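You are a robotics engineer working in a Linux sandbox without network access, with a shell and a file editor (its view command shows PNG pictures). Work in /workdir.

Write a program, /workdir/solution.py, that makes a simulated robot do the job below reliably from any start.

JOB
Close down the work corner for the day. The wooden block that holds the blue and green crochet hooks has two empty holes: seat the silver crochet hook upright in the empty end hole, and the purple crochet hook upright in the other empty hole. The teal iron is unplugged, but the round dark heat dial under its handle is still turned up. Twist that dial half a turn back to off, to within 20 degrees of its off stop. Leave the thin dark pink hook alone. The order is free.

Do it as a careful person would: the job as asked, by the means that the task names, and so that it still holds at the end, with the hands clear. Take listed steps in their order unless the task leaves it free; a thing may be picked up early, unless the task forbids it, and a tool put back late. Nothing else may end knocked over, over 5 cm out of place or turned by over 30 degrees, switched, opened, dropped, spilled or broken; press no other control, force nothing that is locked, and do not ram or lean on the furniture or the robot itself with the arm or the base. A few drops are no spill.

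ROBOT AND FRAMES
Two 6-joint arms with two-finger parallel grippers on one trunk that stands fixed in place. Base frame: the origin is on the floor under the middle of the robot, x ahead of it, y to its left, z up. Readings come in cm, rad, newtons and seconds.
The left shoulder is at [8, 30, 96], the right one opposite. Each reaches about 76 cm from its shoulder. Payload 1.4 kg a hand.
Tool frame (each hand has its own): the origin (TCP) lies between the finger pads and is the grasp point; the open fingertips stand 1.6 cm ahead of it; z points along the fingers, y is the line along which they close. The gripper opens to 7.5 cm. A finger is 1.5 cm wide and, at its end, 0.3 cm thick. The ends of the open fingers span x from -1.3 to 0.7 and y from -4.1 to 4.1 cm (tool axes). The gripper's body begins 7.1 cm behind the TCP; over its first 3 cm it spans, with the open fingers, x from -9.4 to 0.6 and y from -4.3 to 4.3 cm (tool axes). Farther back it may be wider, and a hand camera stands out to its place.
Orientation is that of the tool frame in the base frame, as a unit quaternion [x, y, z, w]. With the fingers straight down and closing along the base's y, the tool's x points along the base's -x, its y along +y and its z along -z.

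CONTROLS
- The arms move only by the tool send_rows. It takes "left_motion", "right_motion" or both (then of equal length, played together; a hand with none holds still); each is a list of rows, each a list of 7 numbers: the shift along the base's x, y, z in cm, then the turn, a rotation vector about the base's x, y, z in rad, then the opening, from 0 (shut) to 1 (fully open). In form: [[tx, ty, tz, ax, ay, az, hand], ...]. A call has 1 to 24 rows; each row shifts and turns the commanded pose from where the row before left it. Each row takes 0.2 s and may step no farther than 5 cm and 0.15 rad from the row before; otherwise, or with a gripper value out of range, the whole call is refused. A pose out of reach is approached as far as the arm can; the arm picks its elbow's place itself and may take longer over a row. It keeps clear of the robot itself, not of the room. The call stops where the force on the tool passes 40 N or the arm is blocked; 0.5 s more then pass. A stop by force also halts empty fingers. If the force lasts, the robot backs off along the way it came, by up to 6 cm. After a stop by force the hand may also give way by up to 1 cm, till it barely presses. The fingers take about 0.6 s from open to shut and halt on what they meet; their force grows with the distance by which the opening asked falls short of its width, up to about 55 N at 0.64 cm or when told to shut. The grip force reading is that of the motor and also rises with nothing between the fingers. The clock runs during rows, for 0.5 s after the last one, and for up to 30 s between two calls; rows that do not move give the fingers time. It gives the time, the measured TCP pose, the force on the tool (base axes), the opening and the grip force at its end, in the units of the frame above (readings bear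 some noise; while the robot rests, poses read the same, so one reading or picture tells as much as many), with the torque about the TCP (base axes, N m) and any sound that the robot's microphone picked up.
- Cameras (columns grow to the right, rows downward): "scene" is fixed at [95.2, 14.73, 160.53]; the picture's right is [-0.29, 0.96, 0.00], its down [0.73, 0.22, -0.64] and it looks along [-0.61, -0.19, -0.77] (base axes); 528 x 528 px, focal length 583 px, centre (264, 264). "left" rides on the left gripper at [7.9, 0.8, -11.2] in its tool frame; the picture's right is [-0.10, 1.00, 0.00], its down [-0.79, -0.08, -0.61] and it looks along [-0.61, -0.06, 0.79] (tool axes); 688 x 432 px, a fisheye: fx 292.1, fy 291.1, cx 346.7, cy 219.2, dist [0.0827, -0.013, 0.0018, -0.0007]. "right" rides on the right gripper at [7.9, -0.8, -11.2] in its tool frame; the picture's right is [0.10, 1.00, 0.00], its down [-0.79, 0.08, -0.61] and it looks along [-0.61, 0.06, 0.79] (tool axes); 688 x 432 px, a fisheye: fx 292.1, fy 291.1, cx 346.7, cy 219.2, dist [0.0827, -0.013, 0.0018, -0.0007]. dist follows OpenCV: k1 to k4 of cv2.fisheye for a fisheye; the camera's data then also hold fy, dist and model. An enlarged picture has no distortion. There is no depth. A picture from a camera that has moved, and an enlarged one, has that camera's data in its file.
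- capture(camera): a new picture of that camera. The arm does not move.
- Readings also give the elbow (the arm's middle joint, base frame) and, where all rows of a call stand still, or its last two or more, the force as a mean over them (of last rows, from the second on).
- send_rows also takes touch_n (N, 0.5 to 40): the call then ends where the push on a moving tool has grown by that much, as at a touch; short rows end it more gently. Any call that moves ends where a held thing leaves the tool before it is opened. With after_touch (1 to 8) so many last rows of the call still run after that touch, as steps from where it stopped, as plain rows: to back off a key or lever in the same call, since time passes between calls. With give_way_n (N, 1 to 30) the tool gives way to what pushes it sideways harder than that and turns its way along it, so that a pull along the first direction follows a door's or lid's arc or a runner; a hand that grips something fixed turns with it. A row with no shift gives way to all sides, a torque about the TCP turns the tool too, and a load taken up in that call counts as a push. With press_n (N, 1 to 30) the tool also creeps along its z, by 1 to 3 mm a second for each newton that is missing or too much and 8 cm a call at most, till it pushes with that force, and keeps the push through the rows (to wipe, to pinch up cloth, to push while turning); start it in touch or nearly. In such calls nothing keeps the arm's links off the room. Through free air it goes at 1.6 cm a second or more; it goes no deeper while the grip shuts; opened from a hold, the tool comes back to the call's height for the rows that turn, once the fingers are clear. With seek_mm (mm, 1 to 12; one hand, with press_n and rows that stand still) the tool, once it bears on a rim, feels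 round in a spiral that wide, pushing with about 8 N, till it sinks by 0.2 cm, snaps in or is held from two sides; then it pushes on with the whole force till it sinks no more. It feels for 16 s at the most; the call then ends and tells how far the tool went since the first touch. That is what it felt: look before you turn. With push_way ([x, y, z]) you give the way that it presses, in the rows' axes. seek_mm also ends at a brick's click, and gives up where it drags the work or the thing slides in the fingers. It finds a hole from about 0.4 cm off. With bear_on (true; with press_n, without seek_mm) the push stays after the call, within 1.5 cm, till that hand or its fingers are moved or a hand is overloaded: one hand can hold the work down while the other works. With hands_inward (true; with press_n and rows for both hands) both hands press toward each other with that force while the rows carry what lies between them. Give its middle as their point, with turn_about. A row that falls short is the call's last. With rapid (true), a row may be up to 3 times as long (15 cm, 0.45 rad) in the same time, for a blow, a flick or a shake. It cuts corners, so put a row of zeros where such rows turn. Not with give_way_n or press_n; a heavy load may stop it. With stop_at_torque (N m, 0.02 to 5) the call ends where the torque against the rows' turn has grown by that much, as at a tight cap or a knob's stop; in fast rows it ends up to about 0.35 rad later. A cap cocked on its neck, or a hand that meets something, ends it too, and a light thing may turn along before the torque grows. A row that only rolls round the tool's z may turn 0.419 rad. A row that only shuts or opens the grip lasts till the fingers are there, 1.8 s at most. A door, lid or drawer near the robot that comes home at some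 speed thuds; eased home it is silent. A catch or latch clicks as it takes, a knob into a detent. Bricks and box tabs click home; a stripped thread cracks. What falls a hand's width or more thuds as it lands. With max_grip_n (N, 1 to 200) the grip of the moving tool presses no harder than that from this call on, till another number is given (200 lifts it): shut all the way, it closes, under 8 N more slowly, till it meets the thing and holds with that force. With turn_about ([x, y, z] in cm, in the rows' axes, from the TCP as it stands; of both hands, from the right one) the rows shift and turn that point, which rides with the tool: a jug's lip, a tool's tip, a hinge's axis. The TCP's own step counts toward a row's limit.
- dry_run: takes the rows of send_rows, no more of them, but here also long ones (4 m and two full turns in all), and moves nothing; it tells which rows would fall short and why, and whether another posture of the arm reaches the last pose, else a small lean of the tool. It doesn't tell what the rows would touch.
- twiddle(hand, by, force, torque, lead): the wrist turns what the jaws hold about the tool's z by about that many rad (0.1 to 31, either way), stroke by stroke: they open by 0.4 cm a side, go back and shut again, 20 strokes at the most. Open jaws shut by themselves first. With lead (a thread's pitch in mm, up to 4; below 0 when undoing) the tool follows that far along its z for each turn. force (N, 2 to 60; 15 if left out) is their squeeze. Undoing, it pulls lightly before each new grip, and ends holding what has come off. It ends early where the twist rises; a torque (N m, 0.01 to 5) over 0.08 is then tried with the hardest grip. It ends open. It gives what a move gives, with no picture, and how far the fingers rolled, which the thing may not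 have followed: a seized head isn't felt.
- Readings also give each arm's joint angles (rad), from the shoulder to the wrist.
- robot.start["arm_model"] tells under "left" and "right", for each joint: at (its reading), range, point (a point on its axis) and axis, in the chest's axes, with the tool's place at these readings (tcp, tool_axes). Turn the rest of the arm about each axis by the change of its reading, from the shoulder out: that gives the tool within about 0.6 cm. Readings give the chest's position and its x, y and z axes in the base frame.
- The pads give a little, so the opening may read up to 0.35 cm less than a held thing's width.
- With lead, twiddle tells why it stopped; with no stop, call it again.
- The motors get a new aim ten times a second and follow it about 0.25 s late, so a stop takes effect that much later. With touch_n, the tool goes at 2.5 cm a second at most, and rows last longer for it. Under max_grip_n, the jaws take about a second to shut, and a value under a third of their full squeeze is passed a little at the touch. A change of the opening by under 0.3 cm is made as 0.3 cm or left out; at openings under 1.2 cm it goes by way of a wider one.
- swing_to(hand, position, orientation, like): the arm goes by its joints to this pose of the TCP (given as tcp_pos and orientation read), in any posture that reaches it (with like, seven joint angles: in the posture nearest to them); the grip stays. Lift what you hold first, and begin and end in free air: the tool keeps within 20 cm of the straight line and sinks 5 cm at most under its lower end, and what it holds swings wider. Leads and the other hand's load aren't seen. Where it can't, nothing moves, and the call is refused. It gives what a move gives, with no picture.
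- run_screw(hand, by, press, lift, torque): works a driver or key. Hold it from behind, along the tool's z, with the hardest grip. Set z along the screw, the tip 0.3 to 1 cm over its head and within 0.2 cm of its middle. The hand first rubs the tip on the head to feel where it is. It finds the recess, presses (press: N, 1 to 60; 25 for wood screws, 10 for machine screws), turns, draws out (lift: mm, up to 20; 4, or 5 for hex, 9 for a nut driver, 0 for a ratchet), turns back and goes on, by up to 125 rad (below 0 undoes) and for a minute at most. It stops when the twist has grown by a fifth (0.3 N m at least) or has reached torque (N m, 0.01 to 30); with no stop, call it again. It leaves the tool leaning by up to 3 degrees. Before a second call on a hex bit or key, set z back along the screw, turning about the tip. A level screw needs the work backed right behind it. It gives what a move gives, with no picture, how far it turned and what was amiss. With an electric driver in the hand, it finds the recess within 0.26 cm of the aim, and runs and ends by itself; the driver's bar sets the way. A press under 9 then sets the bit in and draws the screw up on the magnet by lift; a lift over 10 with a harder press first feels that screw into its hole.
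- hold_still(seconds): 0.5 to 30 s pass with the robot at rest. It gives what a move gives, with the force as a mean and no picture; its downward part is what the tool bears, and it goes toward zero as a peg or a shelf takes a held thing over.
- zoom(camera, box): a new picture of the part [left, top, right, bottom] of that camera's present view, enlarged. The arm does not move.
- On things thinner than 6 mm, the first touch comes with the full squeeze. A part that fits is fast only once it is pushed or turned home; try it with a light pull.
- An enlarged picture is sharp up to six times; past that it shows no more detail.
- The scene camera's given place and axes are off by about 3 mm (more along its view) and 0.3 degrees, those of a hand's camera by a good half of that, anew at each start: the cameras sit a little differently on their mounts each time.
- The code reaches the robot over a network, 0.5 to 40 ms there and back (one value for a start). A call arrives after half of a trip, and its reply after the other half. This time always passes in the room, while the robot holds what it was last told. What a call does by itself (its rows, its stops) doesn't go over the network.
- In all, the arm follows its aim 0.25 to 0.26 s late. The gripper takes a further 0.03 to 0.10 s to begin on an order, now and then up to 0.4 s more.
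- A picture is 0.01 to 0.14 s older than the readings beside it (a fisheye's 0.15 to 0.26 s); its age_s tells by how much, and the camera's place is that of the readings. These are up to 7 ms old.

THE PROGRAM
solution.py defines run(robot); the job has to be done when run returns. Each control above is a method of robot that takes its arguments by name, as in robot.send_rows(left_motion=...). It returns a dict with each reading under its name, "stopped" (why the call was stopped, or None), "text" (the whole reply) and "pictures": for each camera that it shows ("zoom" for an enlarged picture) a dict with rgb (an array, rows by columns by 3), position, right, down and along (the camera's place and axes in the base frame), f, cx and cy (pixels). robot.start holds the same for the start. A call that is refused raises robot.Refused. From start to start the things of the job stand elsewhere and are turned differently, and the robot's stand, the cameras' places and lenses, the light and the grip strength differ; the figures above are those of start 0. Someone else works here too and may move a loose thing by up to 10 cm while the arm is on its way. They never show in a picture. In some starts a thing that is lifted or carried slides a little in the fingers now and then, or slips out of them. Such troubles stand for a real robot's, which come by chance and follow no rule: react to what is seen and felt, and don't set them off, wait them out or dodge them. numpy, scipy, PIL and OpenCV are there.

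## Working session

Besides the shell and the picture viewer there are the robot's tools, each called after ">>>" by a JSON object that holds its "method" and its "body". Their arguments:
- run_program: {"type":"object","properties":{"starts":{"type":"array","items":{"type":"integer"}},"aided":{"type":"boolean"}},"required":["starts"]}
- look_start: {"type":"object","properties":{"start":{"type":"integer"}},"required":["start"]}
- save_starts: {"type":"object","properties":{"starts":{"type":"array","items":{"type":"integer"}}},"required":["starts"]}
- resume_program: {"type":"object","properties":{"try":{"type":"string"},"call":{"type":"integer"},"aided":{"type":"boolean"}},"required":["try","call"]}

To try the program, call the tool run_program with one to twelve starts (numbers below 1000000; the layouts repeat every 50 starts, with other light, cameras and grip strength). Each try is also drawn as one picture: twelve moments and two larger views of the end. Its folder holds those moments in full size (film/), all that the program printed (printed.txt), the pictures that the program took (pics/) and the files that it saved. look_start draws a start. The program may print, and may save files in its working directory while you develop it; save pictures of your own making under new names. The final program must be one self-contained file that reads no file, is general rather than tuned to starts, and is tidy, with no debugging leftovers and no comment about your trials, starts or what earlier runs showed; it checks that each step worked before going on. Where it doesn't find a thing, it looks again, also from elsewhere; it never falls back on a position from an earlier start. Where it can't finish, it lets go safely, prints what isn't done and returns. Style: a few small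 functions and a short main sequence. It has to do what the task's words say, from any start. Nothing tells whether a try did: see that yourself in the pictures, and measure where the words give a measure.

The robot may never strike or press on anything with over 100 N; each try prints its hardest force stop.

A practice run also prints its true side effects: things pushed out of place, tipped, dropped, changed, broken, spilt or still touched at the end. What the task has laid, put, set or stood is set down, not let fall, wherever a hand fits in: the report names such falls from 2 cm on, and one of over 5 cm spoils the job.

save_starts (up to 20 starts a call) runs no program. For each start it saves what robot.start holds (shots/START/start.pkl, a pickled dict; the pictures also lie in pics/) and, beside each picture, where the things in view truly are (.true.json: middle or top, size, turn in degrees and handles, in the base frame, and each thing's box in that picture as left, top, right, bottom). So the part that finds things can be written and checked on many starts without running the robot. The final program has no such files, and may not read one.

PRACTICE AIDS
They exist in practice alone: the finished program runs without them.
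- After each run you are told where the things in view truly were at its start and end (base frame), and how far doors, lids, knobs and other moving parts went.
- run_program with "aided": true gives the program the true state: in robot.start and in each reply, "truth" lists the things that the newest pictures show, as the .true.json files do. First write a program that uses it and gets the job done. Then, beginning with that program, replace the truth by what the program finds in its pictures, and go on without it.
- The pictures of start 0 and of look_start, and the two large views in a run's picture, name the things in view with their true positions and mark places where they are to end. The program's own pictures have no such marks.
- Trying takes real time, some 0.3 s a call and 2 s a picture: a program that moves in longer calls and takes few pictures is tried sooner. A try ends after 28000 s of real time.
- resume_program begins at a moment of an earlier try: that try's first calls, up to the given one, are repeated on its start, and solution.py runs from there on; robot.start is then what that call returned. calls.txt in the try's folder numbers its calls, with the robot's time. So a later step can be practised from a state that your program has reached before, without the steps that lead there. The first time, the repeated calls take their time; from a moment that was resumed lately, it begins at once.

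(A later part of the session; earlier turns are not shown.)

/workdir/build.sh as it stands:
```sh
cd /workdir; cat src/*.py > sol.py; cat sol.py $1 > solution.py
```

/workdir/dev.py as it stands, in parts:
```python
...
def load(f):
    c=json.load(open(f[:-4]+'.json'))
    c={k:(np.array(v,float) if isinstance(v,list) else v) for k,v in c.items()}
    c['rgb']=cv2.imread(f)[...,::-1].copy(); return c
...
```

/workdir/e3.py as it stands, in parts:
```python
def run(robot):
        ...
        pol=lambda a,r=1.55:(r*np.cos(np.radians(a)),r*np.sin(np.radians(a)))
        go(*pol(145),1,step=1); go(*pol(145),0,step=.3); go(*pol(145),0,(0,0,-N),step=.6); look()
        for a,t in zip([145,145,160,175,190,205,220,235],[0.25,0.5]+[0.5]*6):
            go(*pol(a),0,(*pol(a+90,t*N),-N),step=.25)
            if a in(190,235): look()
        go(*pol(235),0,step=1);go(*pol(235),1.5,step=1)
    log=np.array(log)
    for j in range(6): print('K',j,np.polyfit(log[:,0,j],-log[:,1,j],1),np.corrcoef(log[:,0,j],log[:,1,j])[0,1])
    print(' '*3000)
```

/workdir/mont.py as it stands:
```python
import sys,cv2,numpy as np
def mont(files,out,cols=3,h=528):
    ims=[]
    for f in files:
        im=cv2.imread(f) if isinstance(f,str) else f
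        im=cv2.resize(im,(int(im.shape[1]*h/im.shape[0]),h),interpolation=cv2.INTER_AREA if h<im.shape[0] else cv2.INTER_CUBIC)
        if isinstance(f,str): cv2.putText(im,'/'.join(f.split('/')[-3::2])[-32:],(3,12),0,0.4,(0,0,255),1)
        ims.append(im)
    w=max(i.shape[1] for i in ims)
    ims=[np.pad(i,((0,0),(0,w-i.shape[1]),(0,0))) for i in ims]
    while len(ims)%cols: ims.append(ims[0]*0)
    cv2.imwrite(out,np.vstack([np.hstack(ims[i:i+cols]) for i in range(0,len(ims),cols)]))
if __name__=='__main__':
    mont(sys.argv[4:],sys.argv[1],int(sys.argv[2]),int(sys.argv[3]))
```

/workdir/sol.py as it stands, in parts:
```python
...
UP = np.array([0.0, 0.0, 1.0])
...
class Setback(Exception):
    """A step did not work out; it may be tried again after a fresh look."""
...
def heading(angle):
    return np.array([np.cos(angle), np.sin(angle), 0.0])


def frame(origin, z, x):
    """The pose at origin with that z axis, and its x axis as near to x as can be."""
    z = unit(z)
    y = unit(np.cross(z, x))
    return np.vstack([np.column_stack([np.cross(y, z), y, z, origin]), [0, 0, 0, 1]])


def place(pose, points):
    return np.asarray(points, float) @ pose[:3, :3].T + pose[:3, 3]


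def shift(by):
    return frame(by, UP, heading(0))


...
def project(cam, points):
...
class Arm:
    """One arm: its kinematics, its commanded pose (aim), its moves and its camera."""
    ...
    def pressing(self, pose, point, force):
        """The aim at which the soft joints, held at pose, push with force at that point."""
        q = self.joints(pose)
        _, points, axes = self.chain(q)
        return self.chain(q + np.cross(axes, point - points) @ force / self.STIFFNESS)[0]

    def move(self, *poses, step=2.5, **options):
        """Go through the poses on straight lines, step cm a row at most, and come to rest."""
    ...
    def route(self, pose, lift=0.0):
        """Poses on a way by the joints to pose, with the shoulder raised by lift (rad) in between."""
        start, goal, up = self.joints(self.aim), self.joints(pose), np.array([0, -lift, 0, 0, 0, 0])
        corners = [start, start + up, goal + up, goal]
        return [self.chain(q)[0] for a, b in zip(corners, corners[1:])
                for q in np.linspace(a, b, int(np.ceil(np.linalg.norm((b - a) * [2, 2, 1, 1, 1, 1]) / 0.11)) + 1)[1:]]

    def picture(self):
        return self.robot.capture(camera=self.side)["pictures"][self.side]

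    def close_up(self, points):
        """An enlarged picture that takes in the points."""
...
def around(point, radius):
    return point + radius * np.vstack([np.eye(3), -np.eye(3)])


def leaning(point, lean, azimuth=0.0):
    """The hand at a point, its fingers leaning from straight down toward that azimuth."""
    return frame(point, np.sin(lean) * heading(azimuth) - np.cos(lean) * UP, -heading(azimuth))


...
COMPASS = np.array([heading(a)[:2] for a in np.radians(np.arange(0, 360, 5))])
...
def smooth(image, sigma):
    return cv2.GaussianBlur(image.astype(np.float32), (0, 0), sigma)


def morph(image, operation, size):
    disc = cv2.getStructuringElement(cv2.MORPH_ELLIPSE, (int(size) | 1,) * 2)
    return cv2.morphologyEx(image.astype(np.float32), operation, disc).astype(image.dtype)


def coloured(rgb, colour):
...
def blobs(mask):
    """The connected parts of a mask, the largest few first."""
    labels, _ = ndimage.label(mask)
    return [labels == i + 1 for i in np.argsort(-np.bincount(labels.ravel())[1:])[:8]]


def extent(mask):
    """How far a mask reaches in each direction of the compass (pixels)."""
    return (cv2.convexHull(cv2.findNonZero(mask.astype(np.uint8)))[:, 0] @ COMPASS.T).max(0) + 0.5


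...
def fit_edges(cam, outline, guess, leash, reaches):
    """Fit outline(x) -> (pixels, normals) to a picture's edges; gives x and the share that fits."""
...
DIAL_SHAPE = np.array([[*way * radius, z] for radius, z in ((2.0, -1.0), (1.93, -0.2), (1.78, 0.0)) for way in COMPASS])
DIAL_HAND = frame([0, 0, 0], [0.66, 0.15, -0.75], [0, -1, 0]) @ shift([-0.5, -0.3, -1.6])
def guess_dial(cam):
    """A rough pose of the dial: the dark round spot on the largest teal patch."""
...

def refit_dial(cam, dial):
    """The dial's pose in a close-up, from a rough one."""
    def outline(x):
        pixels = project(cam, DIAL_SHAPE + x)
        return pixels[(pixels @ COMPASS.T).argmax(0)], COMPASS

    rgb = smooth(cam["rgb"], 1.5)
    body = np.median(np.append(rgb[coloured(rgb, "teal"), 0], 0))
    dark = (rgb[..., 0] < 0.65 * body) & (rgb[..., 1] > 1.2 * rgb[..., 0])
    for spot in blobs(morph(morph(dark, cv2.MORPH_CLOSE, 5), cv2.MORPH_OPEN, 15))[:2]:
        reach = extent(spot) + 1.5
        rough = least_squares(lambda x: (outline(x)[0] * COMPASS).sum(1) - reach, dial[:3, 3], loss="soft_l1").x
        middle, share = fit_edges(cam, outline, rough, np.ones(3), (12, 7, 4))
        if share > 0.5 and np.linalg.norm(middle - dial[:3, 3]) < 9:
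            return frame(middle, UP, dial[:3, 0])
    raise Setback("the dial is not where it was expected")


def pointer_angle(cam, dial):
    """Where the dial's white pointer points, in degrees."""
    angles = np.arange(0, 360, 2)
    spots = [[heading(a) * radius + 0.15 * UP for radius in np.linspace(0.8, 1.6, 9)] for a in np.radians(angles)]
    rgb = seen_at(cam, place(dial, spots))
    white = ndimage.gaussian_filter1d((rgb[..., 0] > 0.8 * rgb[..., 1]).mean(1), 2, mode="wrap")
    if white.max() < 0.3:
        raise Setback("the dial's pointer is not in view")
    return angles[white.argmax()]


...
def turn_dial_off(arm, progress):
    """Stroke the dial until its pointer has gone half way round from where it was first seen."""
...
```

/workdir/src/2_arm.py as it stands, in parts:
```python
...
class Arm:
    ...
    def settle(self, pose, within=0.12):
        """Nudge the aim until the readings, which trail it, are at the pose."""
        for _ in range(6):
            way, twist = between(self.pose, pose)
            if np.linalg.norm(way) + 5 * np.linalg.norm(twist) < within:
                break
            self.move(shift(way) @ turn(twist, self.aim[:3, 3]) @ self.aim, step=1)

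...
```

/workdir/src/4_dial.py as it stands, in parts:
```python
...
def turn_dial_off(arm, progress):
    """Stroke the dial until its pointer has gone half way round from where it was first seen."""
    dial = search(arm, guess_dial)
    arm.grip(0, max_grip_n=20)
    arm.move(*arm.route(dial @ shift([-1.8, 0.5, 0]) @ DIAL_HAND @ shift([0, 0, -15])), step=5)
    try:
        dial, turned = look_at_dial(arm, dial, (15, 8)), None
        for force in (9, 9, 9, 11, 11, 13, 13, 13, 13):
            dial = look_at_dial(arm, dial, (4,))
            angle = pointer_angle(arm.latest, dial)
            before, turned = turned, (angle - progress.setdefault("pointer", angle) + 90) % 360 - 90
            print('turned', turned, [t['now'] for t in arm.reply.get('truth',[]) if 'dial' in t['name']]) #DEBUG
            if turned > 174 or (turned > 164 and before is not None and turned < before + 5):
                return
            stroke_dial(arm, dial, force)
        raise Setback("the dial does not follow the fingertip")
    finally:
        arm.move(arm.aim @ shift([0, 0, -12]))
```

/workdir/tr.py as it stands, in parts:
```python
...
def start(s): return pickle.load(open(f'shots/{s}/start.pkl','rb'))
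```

>>> {"method": "run_program", "body": {"starts": [0,11,14,16,24,27], "aided": true}}

```text
start 0: the program ran to its end; ended at 101 s after 42 calls; force stops 0; side effects: none; picture: runs/012_start0/film.png
truly, at the start (base frame, cm): iron heat dial middle [53.0, -22.5, 81.9], turned to 180.0 degrees (shut 0.0, open 270.0); crochet hook middle [44.7, 8.7, 74.4], turned -13.0 degrees; fourth hook slot top [62.0, 9.0, 75.0], turned -90.0 degrees; crochet hook middle [49.5, 27.6, 74.4], turned 111.0 degrees; third hook slot top [62.0, 13.0, 75.0], turned -90.0 degrees; yarn scale tare button middle [43.4, 43.5, 75.9], slid to -0.0 (shut 0.0, open 0.2); iron middle [53.0, -21.0, 81.6], turned -90.0 degrees; crochet hook middle [62.0, 21.0, 82.5], turned 9.0 degrees; crochet hook middle [61.5, 17.5, 82.4], turned 136.0 degrees; yarn scale middle [52.0, 49.0, 74.9], turned -90.0 degrees; hook stand middle [62.0, 15.0, 76.7], turned -90.0 degrees; bead bowl middle [73.0, 31.0, 76.6], turned -90.0 degrees; granny square middle [75.0, 47.0, 74.3], its own corners [[67.1, 50.0, 74.3], [72.0, 39.1, 74.3], [82.9, 44.0, 74.3], [78.0, 54.9, 74.3]], 100% lying open; cotton lining middle [79.5, -25.4, 75.3], its own corners [[69.6, -14.7, 75.3], [68.5, -34.1, 75.3], [88.1, -35.4, 75.7], [89.3, -16.0, 75.3]], 100% lying open; felt pressing mat middle [79.0, -19.5, 74.6], turned -90.0 degrees; crochet hook middle [78.0, 13.0, 74.2], turned -90.0 degrees
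truly, at the end (base frame, cm): iron heat dial middle [53.7, -22.6, 81.9], turned to 0.0 degrees (shut 0.0, open 270.0); crochet hook middle [44.7, 8.7, 74.4], turned -13.0 degrees; fourth hook slot top [62.0, 9.0, 75.0], turned -90.0 degrees; crochet hook middle [49.5, 27.6, 74.4], turned 111.0 degrees; third hook slot top [62.0, 13.0, 75.0], turned -90.0 degrees; iron middle [53.6, -21.1, 81.6], turned -88.0 degrees; yarn scale tare button middle [43.4, 43.5, 75.9], slid to -0.0 (shut 0.0, open 0.2); crochet hook middle [62.0, 21.0, 82.5], turned 9.0 degrees; crochet hook middle [61.5, 17.5, 82.4], turned 136.0 degrees; yarn scale middle [52.0, 49.0, 74.9], turned -90.0 degrees; hook stand middle [62.0, 15.0, 76.7], turned -90.0 degrees; bead bowl middle [73.0, 31.0, 76.6], turned -90.0 degrees; cotton lining middle [79.5, -25.4, 75.3], its own corners [[69.6, -14.7, 75.3], [68.5, -34.1, 75.3], [88.1, -35.4, 75.7], [89.3, -16.0, 75.3]], 100% lying open; felt pressing mat middle [79.0, -19.5, 74.6], turned -90.0 degrees
truly, parts that move: iron heat dial turns from 0 (shut) to 270 (open) degrees: 180 at the start, -0 to 180 on the way, 0 at the end; yarn scale tare button slides from 0 (shut) to 2 (open) mm: -0 at the start, -0 to -0 on the way, -0 at the end
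turned 0 [180.0]
turned 92 [89.6]
turned 92 [89.7]
turned 144 [45.2]
the dial is not where it was expected

start 11: the program ran to its end; ended at 58 s after 27 calls; force stops 0; side effects: none; picture: runs/012_start11/film.png
truly, at the start (base frame, cm): iron heat dial middle [43.0, -17.5, 81.9], turned to 180.0 degrees (shut 0.0, open 270.0); crochet hook middle [35.1, 16.7, 74.4], turned -127.0 degrees; fourth hook slot top [52.0, 14.0, 75.0], turned -90.0 degrees; crochet hook middle [37.3, 37.7, 74.4], turned 41.0 degrees; third hook slot top [52.0, 18.0, 75.0], turned -90.0 degrees; crochet hook middle [52.0, 26.0, 82.5], turned 9.0 degrees; crochet hook middle [51.5, 22.5, 82.4], turned 136.0 degrees; iron middle [43.0, -16.0, 81.6], turned -90.0 degrees; hook stand middle [52.0, 20.0, 76.7], turned -90.0 degrees; yarn scale tare button middle [33.4, 48.5, 75.9], slid to -0.0 (shut 0.0, open 0.2); bead bowl middle [63.0, 36.0, 76.6], turned -90.0 degrees; yarn scale middle [42.0, 54.0, 74.9], turned -90.0 degrees; cotton lining middle [69.5, -20.4, 75.3], its own corners [[59.6, -9.7, 75.3], [58.5, -29.1, 75.3], [78.1, -30.4, 75.7], [79.3, -11.0, 75.3]], 100% lying open; crochet hook middle [68.0, 18.0, 74.2], turned -90.0 degrees; felt pressing mat middle [69.0, -14.5, 74.6], turned -90.0 degrees; granny square middle [65.0, 52.0, 74.3], its own corners [[57.1, 55.0, 74.3], [62.0, 44.1, 74.3], [72.9, 49.0, 74.3], [68.0, 59.9, 74.3]], 100% lying open
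truly, at the end (base frame, cm): iron heat dial middle [43.6, -17.4, 81.9], turned to 134.8 degrees (shut 0.0, open 270.0); crochet hook middle [35.1, 16.7, 74.4], turned -127.0 degrees; fourth hook slot top [52.0, 14.0, 75.0], turned -90.0 degrees; crochet hook middle [37.3, 37.7, 74.4], turned 41.0 degrees; crochet hook middle [52.0, 26.0, 82.5], turned 9.0 degrees; crochet hook middle [51.5, 22.5, 82.4], turned 136.0 degrees; iron middle [43.5, -15.9, 81.6], turned -88.0 degrees; hook stand middle [52.0, 20.0, 76.7], turned -90.0 degrees; yarn scale tare button middle [33.4, 48.5, 75.9], slid to -0.0 (shut 0.0, open 0.2); yarn scale middle [42.0, 54.0, 74.9], turned -90.0 degrees; bead bowl middle [63.0, 36.0, 76.6], turned -90.0 degrees; crochet hook middle [68.0, 18.0, 74.2], turned -90.0 degrees; granny square middle [65.0, 52.0, 74.3], its own corners [[57.1, 55.0, 74.3], [62.0, 44.1, 74.3], [72.9, 49.0, 74.3], [68.0, 59.9, 74.3]], 100% lying open; cotton lining middle [69.5, -20.4, 75.3], its own corners [[59.6, -9.7, 75.3], [58.5, -29.1, 75.3], [78.1, -30.4, 75.7], [79.3, -11.0, 75.3]], 100% lying open; felt pressing mat middle [69.0, -14.5, 74.6], turned -90.0 degrees; lid middle [80.0, 31.0, 83.4], turned -90.0 degrees
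truly, parts that move: iron heat dial turns from 0 (shut) to 270 (open) degrees: 180 at the start, 134.8 to 180 on the way, 134.8 at the end; yarn scale tare button slides from 0 (shut) to 2 (open) mm: -0 at the start, -0 to -0 on the way, -0 at the end
turned 0 [180.0]
turned 18 [161.3]
the dial is not where it was expected

start 14: the program ran to its end; ended at 21 s after 11 calls; force stops 0; side effects: none; picture: runs/012_start14/film.png
truly, at the start (base frame, cm): iron heat dial middle [48.0, -17.5, 81.9], turned to 180.0 degrees (shut 0.0, open 270.0); crochet hook middle [42.7, 14.1, 74.4], turned 104.0 degrees; fourth hook slot top [57.0, 14.0, 75.0], turned -90.0 degrees; crochet hook middle [50.2, 35.9, 74.4], turned 102.0 degrees; third hook slot top [57.0, 18.0, 75.0], turned -90.0 degrees; crochet hook middle [57.0, 26.0, 82.5], turned 9.0 degrees; iron middle [48.0, -16.0, 81.6], turned -90.0 degrees; crochet hook middle [56.5, 22.5, 82.4], turned 136.0 degrees; yarn scale tare button middle [38.4, 48.5, 75.9], slid to -0.0 (shut 0.0, open 0.2); hook stand middle [57.0, 20.0, 76.7], turned -90.0 degrees; yarn scale middle [47.0, 54.0, 74.9], turned -90.0 degrees; bead bowl middle [68.0, 36.0, 76.6], turned -90.0 degrees; crochet hook middle [73.0, 18.0, 74.2], turned -90.0 degrees; cotton lining middle [74.5, -20.4, 75.3], its own corners [[64.6, -9.7, 75.3], [63.5, -29.1, 75.3], [83.1, -30.4, 75.7], [84.3, -11.0, 75.3]], 100% lying open; granny square middle [70.0, 52.0, 74.3], its own corners [[62.1, 55.0, 74.3], [67.0, 44.1, 74.3], [77.9, 49.0, 74.3], [73.0, 59.9, 74.3]], 100% lying open; felt pressing mat middle [74.0, -14.5, 74.6], turned -90.0 degrees
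truly, at the end (base frame, cm): iron heat dial middle [48.0, -17.5, 81.9], turned to 180.0 degrees (shut 0.0, open 270.0); crochet hook middle [42.7, 14.1, 74.4], turned 104.0 degrees; fourth hook slot top [57.0, 14.0, 75.0], turned -90.0 degrees; crochet hook middle [50.2, 35.9, 74.4], turned 102.0 degrees; crochet hook middle [57.0, 26.0, 82.5], turned 9.0 degrees; crochet hook middle [56.5, 22.5, 82.4], turned 136.0 degrees; iron middle [48.0, -16.0, 81.6], turned -90.0 degrees; yarn scale tare button middle [38.4, 48.5, 75.9], slid to -0.0 (shut 0.0, open 0.2); hook stand middle [57.0, 20.0, 76.7], turned -90.0 degrees; yarn scale middle [47.0, 54.0, 74.9], turned -90.0 degrees; bead bowl middle [68.0, 36.0, 76.6], turned -90.0 degrees; crochet hook middle [73.0, 18.0, 74.2], turned -90.0 degrees
truly, parts that move: iron heat dial turns from 0 (shut) to 270 (open) degrees: 180 at the start, 180 to 180 on the way, 180 at the end; yarn scale tare button slides from 0 (shut) to 2 (open) mm: -0 at the start, -0 to -0 on the way, -0 at the end
the dial is not where it was expected

start 16: the program ran to its end; ended at 22 s after 13 calls; force stops 0; side effects: none; picture: runs/012_start16/film.png
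truly, at the start (base frame, cm): iron heat dial middle [48.0, -17.5, 81.9], turned to 180.0 degrees (shut 0.0, open 270.0); crochet hook middle [33.8, 11.9, 74.4], turned 85.0 degrees; fourth hook slot top [57.0, 14.0, 75.0], turned -90.0 degrees; crochet hook middle [51.3, 36.3, 74.4], turned -151.0 degrees; third hook slot top [57.0, 18.0, 75.0], turned -90.0 degrees; crochet hook middle [57.0, 26.0, 82.5], turned 9.0 degrees; crochet hook middle [56.5, 22.5, 82.4], turned 136.0 degrees; iron middle [48.0, -16.0, 81.6], turned -90.0 degrees; yarn scale tare button middle [38.4, 48.5, 75.9], slid to -0.0 (shut 0.0, open 0.2); hook stand middle [57.0, 20.0, 76.7], turned -90.0 degrees; yarn scale middle [47.0, 54.0, 74.9], turned -90.0 degrees; bead bowl middle [68.0, 36.0, 76.6], turned -90.0 degrees; crochet hook middle [73.0, 18.0, 74.2], turned -90.0 degrees; cotton lining middle [74.5, -20.4, 75.3], its own corners [[64.6, -9.7, 75.3], [63.5, -29.1, 75.3], [83.1, -30.4, 75.7], [84.3, -11.0, 75.3]], 100% lying open; felt pressing mat middle [74.0, -14.5, 74.6], turned -90.0 degrees; granny square middle [70.0, 52.0, 74.3], its own corners [[62.1, 55.0, 74.3], [67.0, 44.1, 74.3], [77.9, 49.0, 74.3], [73.0, 59.9, 74.3]], 100% lying open
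truly, at the end (base frame, cm): iron heat dial middle [48.0, -17.5, 81.9], turned to 180.0 degrees (shut 0.0, open 270.0); crochet hook middle [33.8, 11.9, 74.4], turned 85.0 degrees; fourth hook slot top [57.0, 14.0, 75.0], turned -90.0 degrees; crochet hook middle [51.3, 36.3, 74.4], turned -151.0 degrees; iron middle [48.0, -16.0, 81.6], turned -90.0 degrees; crochet hook middle [57.0, 26.0, 82.5], turned 9.0 degrees; crochet hook middle [56.5, 22.5, 82.4], turned 136.0 degrees; yarn scale tare button middle [38.4, 48.5, 75.9], slid to -0.0 (shut 0.0, open 0.2); hook stand middle [57.0, 20.0, 76.7], turned -90.0 degrees; yarn scale middle [47.0, 54.0, 74.9], turned -90.0 degrees; bead bowl middle [68.0, 36.0, 76.6], turned -90.0 degrees; crochet hook middle [73.0, 18.0, 74.2], turned -90.0 degrees; cotton lining middle [74.5, -20.4, 75.3], its own corners [[64.6, -9.7, 75.3], [63.5, -29.1, 75.3], [83.1, -30.4, 75.7], [84.3, -11.0, 75.3]], 100% lying open; felt pressing mat middle [74.0, -14.5, 74.6], turned -90.0 degrees
truly, parts that move: iron heat dial turns from 0 (shut) to 270 (open) degrees: 180 at the start, 180 to 180 on the way, 180 at the end; yarn scale tare button slides from 0 (shut) to 2 (open) mm: -0 at the start, -0 to -0 on the way, -0 at the end
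the dial is not where it was expected

start 24: the program ran to its end; ended at 214 s after 84 calls; force stops 0; side effects: none; picture: runs/012_start24/film.png
truly, at the start (base frame, cm): iron heat dial middle [48.0, -27.5, 81.9], turned to 180.0 degrees (shut 0.0, open 270.0); crochet hook middle [43.2, 4.8, 74.4], turned -63.0 degrees; fourth hook slot top [57.0, 4.0, 75.0], turned -90.0 degrees; crochet hook middle [52.2, 27.7, 74.4], turned 126.0 degrees; third hook slot top [57.0, 8.0, 75.0], turned -90.0 degrees; iron middle [48.0, -26.0, 81.6], turned -90.0 degrees; yarn scale tare button middle [38.4, 38.5, 75.9], slid to -0.0 (shut 0.0, open 0.2); yarn scale middle [47.0, 44.0, 74.9], turned -90.0 degrees; crochet hook middle [57.0, 16.0, 82.5], turned 9.0 degrees; crochet hook middle [56.5, 12.5, 82.4], turned 136.0 degrees; hook stand middle [57.0, 10.0, 76.7], turned -90.0 degrees; bead bowl middle [68.0, 26.0, 76.6], turned -90.0 degrees; granny square middle [70.0, 42.0, 74.3], its own corners [[62.1, 45.0, 74.3], [67.0, 34.1, 74.3], [77.9, 39.0, 74.3], [73.0, 49.9, 74.3]], 100% lying open; cotton lining middle [74.5, -30.4, 75.3], its own corners [[64.6, -19.7, 75.3], [63.5, -39.1, 75.3], [83.1, -40.4, 75.7], [84.3, -21.0, 75.3]], 100% lying open; felt pressing mat middle [74.0, -24.5, 74.6], turned -90.0 degrees; crochet hook middle [73.0, 8.0, 74.2], turned -90.0 degrees
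truly, at the end (base frame, cm): iron heat dial middle [48.4, -27.5, 81.9], turned to 180.6 degrees (shut 0.0, open 270.0); crochet hook middle [43.2, 4.8, 74.4], turned -63.0 degrees; fourth hook slot top [57.0, 4.0, 75.0], turned -90.0 degrees; crochet hook middle [52.2, 27.7, 74.4], turned 126.0 degrees; third hook slot top [57.0, 8.0, 75.0], turned -90.0 degrees; iron middle [48.4, -26.0, 81.6], turned -89.0 degrees; yarn scale tare button middle [38.4, 38.5, 75.9], slid to -0.0 (shut 0.0, open 0.2); crochet hook middle [57.0, 16.0, 82.5], turned 9.0 degrees; yarn scale middle [47.0, 44.0, 74.9], turned -90.0 degrees; crochet hook middle [56.5, 12.5, 82.4], turned 136.0 degrees; hook stand middle [57.0, 10.0, 76.7], turned -90.0 degrees; bead bowl middle [68.0, 26.0, 76.6], turned -90.0 degrees; cotton lining middle [74.5, -30.4, 75.3], its own corners [[64.6, -19.7, 75.3], [63.5, -39.1, 75.3], [83.1, -40.4, 75.7], [84.3, -21.0, 75.3]], 100% lying open; felt pressing mat middle [74.0, -24.5, 74.6], turned -90.0 degrees; granny square middle [70.0, 42.0, 74.3], its own corners [[62.1, 45.0, 74.3], [67.0, 34.1, 74.3], [77.9, 39.0, 74.3], [73.0, 49.9, 74.3]], 100% lying open
truly, parts that move: iron heat dial turns from 0 (shut) to 270 (open) degrees: 180 at the start, 180 to 180.6 on the way, 180.6 at the end; yarn scale tare button slides from 0 (shut) to 2 (open) mm: -0 at the start, -0 to -0 on the way, -0 at the end
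turned 0 [180.0]
turned 0 [180.0]
turned 0 [180.0]
turned 0 [180.0]
turned 0 [180.0]
turned 0 [180.0]
turned 0 [180.0]
turned 0 [180.0]
turned 0 [180.0]
the dial does not follow the fingertip

start 27: the program ran to its end; ended at 211 s after 82 calls; force stops 0; side effects: none; picture: runs/012_start27/film.png
truly, at the start (base frame, cm): iron heat dial middle [43.0, -27.5, 81.9], turned to 180.0 degrees (shut 0.0, open 270.0); crochet hook middle [39.1, -1.0, 74.4], turned -29.0 degrees; fourth hook slot top [52.0, 4.0, 75.0], turned -90.0 degrees; crochet hook middle [42.0, 25.6, 74.4], turned 13.0 degrees; third hook slot top [52.0, 8.0, 75.0], turned -90.0 degrees; iron middle [43.0, -26.0, 81.6], turned -90.0 degrees; yarn scale tare button middle [33.4, 38.5, 75.9], slid to -0.0 (shut 0.0, open 0.2); crochet hook middle [52.0, 16.0, 82.5], turned 9.0 degrees; yarn scale middle [42.0, 44.0, 74.9], turned -90.0 degrees; crochet hook middle [51.5, 12.5, 82.4], turned 136.0 degrees; hook stand middle [52.0, 10.0, 76.7], turned -90.0 degrees; bead bowl middle [63.0, 26.0, 76.6], turned -90.0 degrees; granny square middle [65.0, 42.0, 74.3], its own corners [[57.1, 45.0, 74.3], [62.0, 34.1, 74.3], [72.9, 39.0, 74.3], [68.0, 49.9, 74.3]], 100% lying open; cotton lining middle [69.5, -30.4, 75.3], its own corners [[59.6, -19.7, 75.3], [58.5, -39.1, 75.3], [78.1, -40.4, 75.7], [79.3, -21.0, 75.3]], 100% lying open; felt pressing mat middle [69.0, -24.5, 74.6], turned -90.0 degrees; crochet hook middle [68.0, 8.0, 74.2], turned -90.0 degrees
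truly, at the end (base frame, cm): iron heat dial middle [43.2, -27.5, 81.9], turned to 180.3 degrees (shut 0.0, open 270.0); crochet hook middle [39.1, -1.0, 74.4], turned -29.0 degrees; crochet hook middle [42.0, 25.6, 74.4], turned 13.0 degrees; iron middle [43.2, -26.0, 81.6], turned -89.0 degrees; yarn scale tare button middle [33.4, 38.5, 75.9], slid to -0.0 (shut 0.0, open 0.2); crochet hook middle [52.0, 16.0, 82.5], turned 9.0 degrees; crochet hook middle [51.5, 12.5, 82.4], turned 136.0 degrees; yarn scale middle [42.0, 44.0, 74.9], turned -90.0 degrees; hook stand middle [52.0, 10.0, 76.7], turned -90.0 degrees; bead bowl middle [63.0, 26.0, 76.6], turned -90.0 degrees; granny square middle [65.0, 42.0, 74.3], its own corners [[57.1, 45.0, 74.3], [62.0, 34.1, 74.3], [72.9, 39.0, 74.3], [68.0, 49.9, 74.3]], 100% lying open; cotton lining middle [69.5, -30.4, 75.3], its own corners [[59.6, -19.7, 75.3], [58.5, -39.1, 75.3], [78.1, -40.4, 75.7], [79.3, -21.0, 75.3]], 100% lying open; felt pressing mat middle [69.0, -24.5, 74.6], turned -90.0 degrees; crochet hook middle [68.0, 8.0, 74.2], turned -90.0 degrees
truly, parts that move: iron heat dial turns from 0 (shut) to 270 (open) degrees: 180 at the start, 180 to 180.6 on the way, 180.3 at the end; yarn scale tare button slides from 0 (shut) to 2 (open) mm: -0 at the start, -0 to -0 on the way, -0 at the end
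turned 0 [180.0]
turned 0 [180.0]
turned 0 [180.0]
turned 0 [180.0]
turned 0 [180.0]
turned 0 [180.0]
turned 0 [180.6]
turned 0 [180.6]
turned 0 [180.3]
the dial does not follow the fingertip
```

```bash
cd /workdir && cat > t.py <<'E'
import pickle,numpy as np,cv2,time
from sol import *
from mont import mont
np.set_printoptions(precision=2,suppress=True,linewidth=200)
ims=[]
for s in (0,11,14,16,24,27):
    D=pickle.load(open(f'runs/011_start{s}/data.pkl','rb'))
    dial=refit_dial(D['dial_far'],guess_dial(D['rsurvey']))
    cam=D['dial_near']; im=cam['rgb'][...,::-1].copy()
    def outline(x):
        pixels = project(cam, DIAL_SHAPE + x)
        return pixels[(pixels @ COMPASS.T).argmax(0)], COMPASS
    rgb = smooth(cam["rgb"], 1.5)
    body = np.median(np.append(rgb[coloured(rgb, "teal"), 0], 0))
    dark = (rgb[..., 0] < 0.65 * body) & (rgb[..., 1] > 1.2 * rgb[..., 0])
    spot=blobs(morph(morph(dark, cv2.MORPH_CLOSE, 5), cv2.MORPH_OPEN, 15))[0]
    reach = extent(spot) + 1.5
    rough = least_squares(lambda x: (outline(x)[0] * COMPASS).sum(1) - reach, dial[:3, 3], loss="soft_l1").x
    middle, share = fit_edges(cam, outline, rough, np.ones(3), (12, 7, 4))
    print(s,rough-middle,share)
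    im=np.clip(im*1.5,0,255).astype(np.uint8)
    for p in outline(rough)[0]: cv2.circle(im,tuple(map(int,p)),1,(255,0,0),-1)
    for p in outline(middle)[0]: cv2.circle(im,tuple(map(int,p)),1,(0,0,255),-1)
    u,v=project(cam,middle-[0,0,.4]).astype(int); im=np.pad(im,((250,250),(250,250),(0,0)))
    ims.append(im[v+30:v+470,u+50:u+450])
mont(ims,'my/a.png',3,500)
E
python3 t.py
```

```text
0 [ 0.16  0.13 -0.15] 0.4583333333333333
11 [ 0.3   0.24 -0.26] 0.4583333333333333
14 [ 0.18  0.21 -0.28] 0.4166666666666667
16 [ 0.07  0.06 -0.08] 0.4027777777777778
24 [ 0.16  0.1  -0.13] 0.4861111111111111
27 [ 0.02  0.02 -0.01] 0.7638888888888888
```

View /workdir/my/a.png

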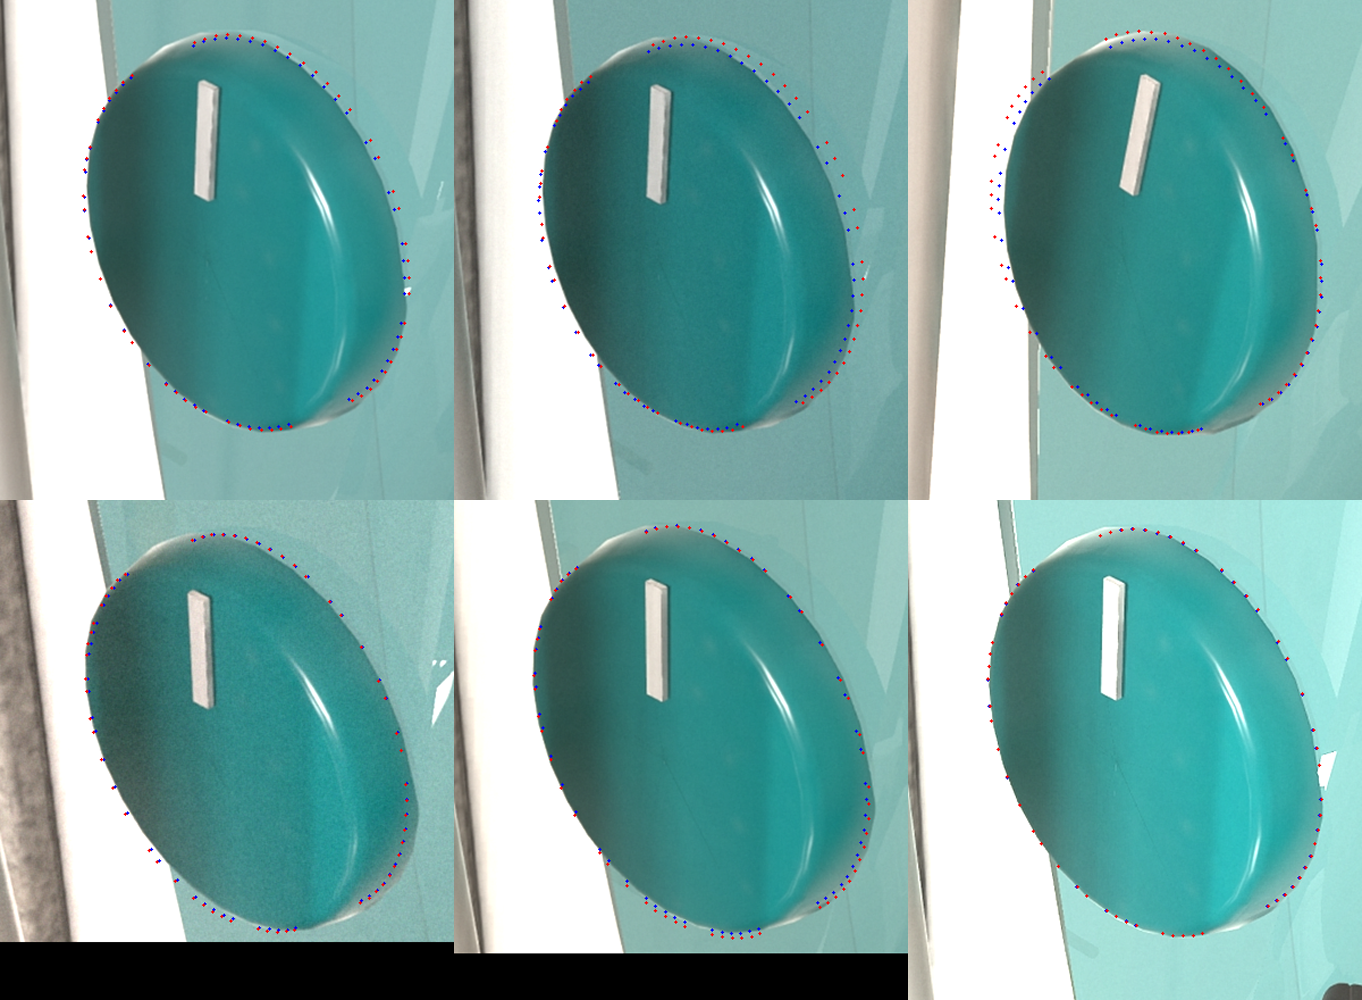

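```bash
cd /workdir && python3 - <<'E'
p='src/4_dial.py'; s=open(p).read()
a=s.index('def refit_dial'); b=s.index('def pointer_angle')
s=s[:a]+'''def refit_dial(cam, dial):
    """The dial's pose in a close-up, from a rough one."""
    def pose(x):
        return frame(x[:3], [x[3], x[4], 1], dial[:3, 0])

    def outline(x):
        pixels = project(cam, place(pose(x), DIAL_SHAPE))
        return pixels[(pixels @ COMPASS.T).argmax(0)], COMPASS

    rgb = smooth(cam["rgb"], 1.5)
    body = np.median(np.append(rgb[coloured(rgb, "teal"), 0], 0))
    dark = (rgb[..., 0] < 0.65 * body) & (rgb[..., 1] > 1.2 * rgb[..., 0])
    for spot in blobs(morph(morph(dark, cv2.MORPH_CLOSE, 5), cv2.MORPH_OPEN, 15))[:2]:
        reach = extent(spot) + 1.5
        rough = least_squares(lambda x: (outline([*x, 0, 0])[0] * COMPASS).sum(1) - reach, dial[:3, 3]).x
        x, share = fit_edges(cam, outline, [*rough, 0, 0], np.array([1, 1, 1, 0.05, 0.05]), (12, 7, 4))
        if share > 0.5 and np.linalg.norm(x[:3] - dial[:3, 3]) < 9:
            return pose(x)
    raise Setback("the dial is not where it was expected")


'''+s[b:]
open(p,'w').write(s)
E
sh build.sh e5.py; cat > t.py <<'E'
import pickle,numpy as np,cv2,time
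import sol
from sol import *
np.set_printoptions(precision=2,suppress=True,linewidth=200)
fe=sol.fit_edges; last=[0]
def f2(*a):
    r=fe(*a); last[0]=r[1]; return r
sol.fit_edges=f2
for s in (0,6,8,11,14,16,24,27):
    D=pickle.load(open(f'runs/011_start{s}/data.pkl','rb'))
    T=np.array([t for t in D['truth'] if t['name']=='iron heat dial'][0]['centre'])+[0,0,.5]
    out=[s];d=guess_dial(D['rsurvey'])
    for k in ('dial_far','dial_near'):
        try: d=refit_dial(D[k],d); out+=[d[:3,3]-T,d[:2,2],pointer_angle(D[k],d),round(last[0],2)]
        except Setback as e: out+=[k,e]
    print(*out)
E
python3 t.py
cat > e5.py <<'E'
np.set_printoptions(precision=2,suppress=True,linewidth=200)
def search(arm,f):
    arm.move(*arm.route(leaning([30,-24,106],0.45)),step=5)
    return f(arm.picture())
def thing(r,n): return [t for t in r['truth'] if t['name']==n]
def szoom(robot,p,half):
    c=robot.start['pictures']['scene'];u,v=project(c,p); h=c['f']*half/np.linalg.norm(np.array(p)-c['position'])
    u=np.clip(u,h,528-h);v=np.clip(v,h,528-h)
    return robot.zoom(camera='scene',box=[float(a) for a in(u-h,v-h,u+h,v+h)])
def stroke_dial(arm, dial, force):
    def fingertip(degrees, height=0.0, down=0.0, drag=0.0):
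        point = 1.55 * heading(np.radians(degrees)) + height * UP
        push = dial[:3, :3] @ (drag * heading(np.radians(degrees + 90)) - down * UP)
        return arm.pressing(dial @ shift(point) @ DIAL_HAND, place(dial, point), push)
    def show(n,pic=True):
        t=thing(arm.reply,'iron heat dial')[0]
        print(n,'aim',place(np.linalg.inv(dial)@arm.aim,[.5,.3,1.6]),'tip',place(np.linalg.inv(dial)@arm.pose,[.5,.3,1.6]),arm.reply['right_wrist_force'],t['now'],t['centre'][:2],end=' ')
        if pic:
            try: d=refit_dial(arm.close_up(around(dial[:3,3],4)),dial); print('seen',place(np.linalg.inv(d)@arm.pose,[.5,.3,1.6]),d[:2,2],end='')
            except Setback: pass
            szoom(arm.robot,t['centre'],8)
        print()
    arm.move(fingertip(145, 1.0), step=1);show('above')
    arm.move(fingertip(145), fingertip(145, 0, force), step=0.4);show('pressed')
    arm.move(*(fingertip(degrees, 0, force, force / 2) for degrees in range(145, 236, 15)), step=0.25);show('dragged')
    arm.move(fingertip(235), fingertip(235, 1.5), step=1)
    raise Setback('end')
def run(robot):
    L,R=Arm(robot,'left'),Arm(robot,'right')
    for a in (L,R): a.move(shift([-2,0,10])@a.aim)
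    try: turn_dial_off(R,{})
    except Setback as e: print(e)
E
sh build.sh e5.py
```

```text
0 [-0.14 -0.11  0.22] [0.06 0.04] 262 0.96 [-0.14 -0.18  0.34] [0.05 0.05] 260 0.96
6 [-0.37  0.87  1.55] [0.02 0.02] 264 0.97 [-0.45  0.41  1.25] [0.02 0.03] 262 0.9
8 [-0.01 -0.3   1.21] [0.02 0.04] 260 0.96 [-0.4  -0.21  0.85] [0.02 0.05] 258 0.9
11 [-0.27 -0.07 -0.1 ] [0.07 0.06] 264 0.99 [-0.1 -0.2 -0.1] [0.07 0.07] 262 0.93
14 [-0.42  0.52 -0.01] [ 0.08 -0.07] 272 0.99 [-0.3  -0.22 -0.12] [ 0.08 -0.06] 272 0.94
16 [0.45 0.47 2.78] [-0.03  0.07] 260 0.99 [-0.02  0.52  2.39] [-0.03  0.08] 258 0.93
24 [0.18 0.93 3.12] [-0.04  0.02] 262 0.99 [-0.32  0.87  2.36] [-0.04  0.03] 262 0.94
27 [-0.14  0.8   1.85] [0.01 0.  ] 264 0.97 [-0.52  0.46  1.42] [0.01 0.02] 262 0.93
```

>>> {"method": "run_program", "body": {"starts": [24,27], "aided": true}}

```text
start 24: the program ran to its end; ended at 39 s after 24 calls; force stops 0; side effects: none; picture: runs/013_start24/film.png
truly, at the start (base frame, cm): iron heat dial middle [48.0, -27.5, 81.9], turned to 180.0 degrees (shut 0.0, open 270.0); crochet hook middle [43.2, 4.8, 74.4], turned -63.0 degrees; fourth hook slot top [57.0, 4.0, 75.0], turned -90.0 degrees; crochet hook middle [52.2, 27.7, 74.4], turned 126.0 degrees; third hook slot top [57.0, 8.0, 75.0], turned -90.0 degrees; iron middle [48.0, -26.0, 81.6], turned -90.0 degrees; yarn scale tare button middle [38.4, 38.5, 75.9], slid to -0.0 (shut 0.0, open 0.2); yarn scale middle [47.0, 44.0, 74.9], turned -90.0 degrees; crochet hook middle [57.0, 16.0, 82.5], turned 9.0 degrees; crochet hook middle [56.5, 12.5, 82.4], turned 136.0 degrees; hook stand middle [57.0, 10.0, 76.7], turned -90.0 degrees; bead bowl middle [68.0, 26.0, 76.6], turned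 -90.0 degrees; granny square middle [70.0, 42.0, 74.3], its own corners [[62.1, 45.0, 74.3], [67.0, 34.1, 74.3], [77.9, 39.0, 74.3], [73.0, 49.9, 74.3]], 100% lying open; cotton lining middle [74.5, -30.4, 75.3], its own corners [[64.6, -19.7, 75.3], [63.5, -39.1, 75.3], [83.1, -40.4, 75.7], [84.3, -21.0, 75.3]], 100% lying open; felt pressing mat middle [74.0, -24.5, 74.6], turned -90.0 degrees; crochet hook middle [73.0, 8.0, 74.2], turned -90.0 degrees
truly, at the end (base frame, cm): iron heat dial middle [48.1, -27.5, 81.9], turned to 180.0 degrees (shut 0.0, open 270.0); crochet hook middle [43.2, 4.8, 74.4], turned -63.0 degrees; fourth hook slot top [57.0, 4.0, 75.0], turned -90.0 degrees; crochet hook middle [52.2, 27.7, 74.4], turned 126.0 degrees; third hook slot top [57.0, 8.0, 75.0], turned -90.0 degrees; iron middle [48.1, -26.0, 81.6], turned -90.0 degrees; yarn scale tare button middle [38.4, 38.5, 75.9], slid to -0.0 (shut 0.0, open 0.2); crochet hook middle [57.0, 16.0, 82.5], turned 9.0 degrees; yarn scale middle [47.0, 44.0, 74.9], turned -90.0 degrees; crochet hook middle [56.5, 12.5, 82.4], turned 136.0 degrees; hook stand middle [57.0, 10.0, 76.7], turned -90.0 degrees; bead bowl middle [68.0, 26.0, 76.6], turned -90.0 degrees; cotton lining middle [74.5, -30.4, 75.3], its own corners [[64.6, -19.7, 75.3], [63.5, -39.1, 75.3], [83.1, -40.4, 75.7], [84.3, -21.0, 75.3]], 100% lying open; felt pressing mat middle [74.0, -24.5, 74.6], turned -90.0 degrees; granny square middle [70.0, 42.0, 74.3], its own corners [[62.1, 45.0, 74.3], [67.0, 34.1, 74.3], [77.9, 39.0, 74.3], [73.0, 49.9, 74.3]], 100% lying open
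truly, parts that move: iron heat dial turns from 0 (shut) to 270 (open) degrees: 180 at the start, 180 to 180 on the way, 180 at the end; yarn scale tare button slides from 0 (shut) to 2 (open) mm: -0 at the start, -0 to -0 on the way, -0 at the end
turned 0 [180.0]
above aim [-1.27  0.89  1.  ] tip [-1.65  0.91  0.88] [-4.3, -0.5, 1.0] 180.0 [48.0, -27.5] seen [-1.52  1.05  1.23] [-0.04  0.01]
pressed aim [-6.52  0.12 -4.8 ] tip [-6.27  0.11 -4.49] [-1.6, -0.2, 1.2] 180.0 [48.0, -27.5] seen [-5.77  0.25 -3.86] [-0.03  0.01]
dragged aim [-4.06 -2.86 -3.32] tip [-4.58 -3.07 -3.65] [-0.3, 0.6, -0.6] 180.0 [48.0, -27.5] seen [-4.33 -2.56 -3.27] [-0.05  0.03]
end

start 27: the program ran to its end; ended at 40 s after 24 calls; force stops 0; side effects: none; picture: runs/013_start27/film.png
truly, at the start (base frame, cm): iron heat dial middle [43.0, -27.5, 81.9], turned to 180.0 degrees (shut 0.0, open 270.0); crochet hook middle [39.1, -1.0, 74.4], turned -29.0 degrees; fourth hook slot top [52.0, 4.0, 75.0], turned -90.0 degrees; crochet hook middle [42.0, 25.6, 74.4], turned 13.0 degrees; third hook slot top [52.0, 8.0, 75.0], turned -90.0 degrees; iron middle [43.0, -26.0, 81.6], turned -90.0 degrees; yarn scale tare button middle [33.4, 38.5, 75.9], slid to -0.0 (shut 0.0, open 0.2); crochet hook middle [52.0, 16.0, 82.5], turned 9.0 degrees; yarn scale middle [42.0, 44.0, 74.9], turned -90.0 degrees; crochet hook middle [51.5, 12.5, 82.4], turned 136.0 degrees; hook stand middle [52.0, 10.0, 76.7], turned -90.0 degrees; bead bowl middle [63.0, 26.0, 76.6], turned -90.0 degrees; granny square middle [65.0, 42.0, 74.3], its own corners [[57.1, 45.0, 74.3], [62.0, 34.1, 74.3], [72.9, 39.0, 74.3], [68.0, 49.9, 74.3]], 100% lying open; cotton lining middle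 [69.5, -30.4, 75.3], its own corners [[59.6, -19.7, 75.3], [58.5, -39.1, 75.3], [78.1, -40.4, 75.7], [79.3, -21.0, 75.3]], 100% lying open; felt pressing mat middle [69.0, -24.5, 74.6], turned -90.0 degrees; crochet hook middle [68.0, 8.0, 74.2], turned -90.0 degrees
truly, at the end (base frame, cm): iron heat dial middle [43.0, -27.5, 81.9], turned to 180.0 degrees (shut 0.0, open 270.0); crochet hook middle [39.1, -1.0, 74.4], turned -29.0 degrees; crochet hook middle [42.0, 25.6, 74.4], turned 13.0 degrees; iron middle [43.0, -26.0, 81.6], turned -90.0 degrees; yarn scale tare button middle [33.4, 38.5, 75.9], slid to -0.0 (shut 0.0, open 0.2); crochet hook middle [52.0, 16.0, 82.5], turned 9.0 degrees; crochet hook middle [51.5, 12.5, 82.4], turned 136.0 degrees; yarn scale middle [42.0, 44.0, 74.9], turned -90.0 degrees; hook stand middle [52.0, 10.0, 76.7], turned -90.0 degrees; bead bowl middle [63.0, 26.0, 76.6], turned -90.0 degrees; granny square middle [65.0, 42.0, 74.3], its own corners [[57.1, 45.0, 74.3], [62.0, 34.1, 74.3], [72.9, 39.0, 74.3], [68.0, 49.9, 74.3]], 100% lying open; cotton lining middle [69.5, -30.4, 75.3], its own corners [[59.6, -19.7, 75.3], [58.5, -39.1, 75.3], [78.1, -40.4, 75.7], [79.3, -21.0, 75.3]], 100% lying open; felt pressing mat middle [69.0, -24.5, 74.6], turned -90.0 degrees; crochet hook middle [68.0, 8.0, 74.2], turned -90.0 degrees
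truly, parts that move: iron heat dial turns from 0 (shut) to 270 (open) degrees: 180 at the start, 180 to 180 on the way, 180 at the end; yarn scale tare button slides from 0 (shut) to 2 (open) mm: -0 at the start, -0 to -0 on the way, -0 at the end
turned 0 [180.0]
above aim [-1.27  0.89  1.  ] tip [-1.7   0.87  0.78] [-3.9, -0.4, 0.7] 180.0 [43.0, -27.5] seen [-1.64  0.97  0.91] [0.01 0.01]
pressed aim [-6.3  -0.04 -4.44] tip [-5.96  0.04 -4.13] [-0.7, -0.2, 1.3] 180.0 [43.0, -27.5] seen [-5.75  0.12 -3.85] [0.02 0.  ]
dragged aim [-4.01 -2.81 -3.06] tip [-4.55 -2.9  -3.34] [-0.9, 1.1, -0.4] 180.0 [43.0, -27.5] seen [-4.42 -2.48 -3.32] [0.01 0.02]
end
```

```bash
cd /workdir && python3 - <<'E'
s=open('e5.py').read()
a=s.index('def stroke_dial'); b=s.index('def run')
s=s[:a]+'''def stroke_dial(arm, dial, force):
    def fingertip(degrees, height=0.0, down=0.0, drag=0.0):
        out = heading(np.radians(degrees))
        point = 1.35 * out + height * UP
        push = dial[:3, :3] @ (drag * np.cross(UP, out) - down * (UP + 0.1 * out))
        return arm.pressing(dial @ shift(point) @ DIAL_HAND, place(dial, point), push)
    def show(n,pic=False):
        t=thing(arm.reply,'iron heat dial')[0]
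        print(n,'aim',place(np.linalg.inv(dial)@arm.aim,[.5,.3,1.6]),'tip',place(np.linalg.inv(dial)@arm.pose,[.5,.3,1.6]),arm.reply['right_wrist_force'],t['now'],t['centre'][:2],end=' ')
        if pic:
            try: d=refit_dial(arm.close_up(around(dial[:3,3],4)),dial); print('seen',place(np.linalg.inv(d)@arm.pose,[.5,.3,1.6]),d[:2,2],end='')
            except Setback: pass
        print()
    arm.move(fingertip(145, 0.8), step=1);arm.settle(fingertip(145, 0.8));show('above',1)
    arm.move(fingertip(145), fingertip(145, 0, 3), step=0.4);show('light',1)
    arm.move(fingertip(145, 0, force), step=0.8);show('pressed',1)
    arm.move(*(fingertip(degrees, 0, force, force / 2) for degrees in range(145, 191, 15)), step=0.4);show('half')
    arm.move(*(fingertip(degrees, 0, force, force / 2) for degrees in range(205, 236, 15)), step=0.4);show('dragged',1)
    arm.move(fingertip(235), fingertip(235, 1.5), step=1)
'''+s[b:]+"    print(' '*3000)\n"
open('e5.py','w').write(s)
E
sed -i 's/for force in (9, 9, 9, 11, 11, 13, 13, 13, 13)/for force in (9, 9, 9, 11)/' src/4_dial.py; sh build.sh e5.py
```

```text
(no output)
```

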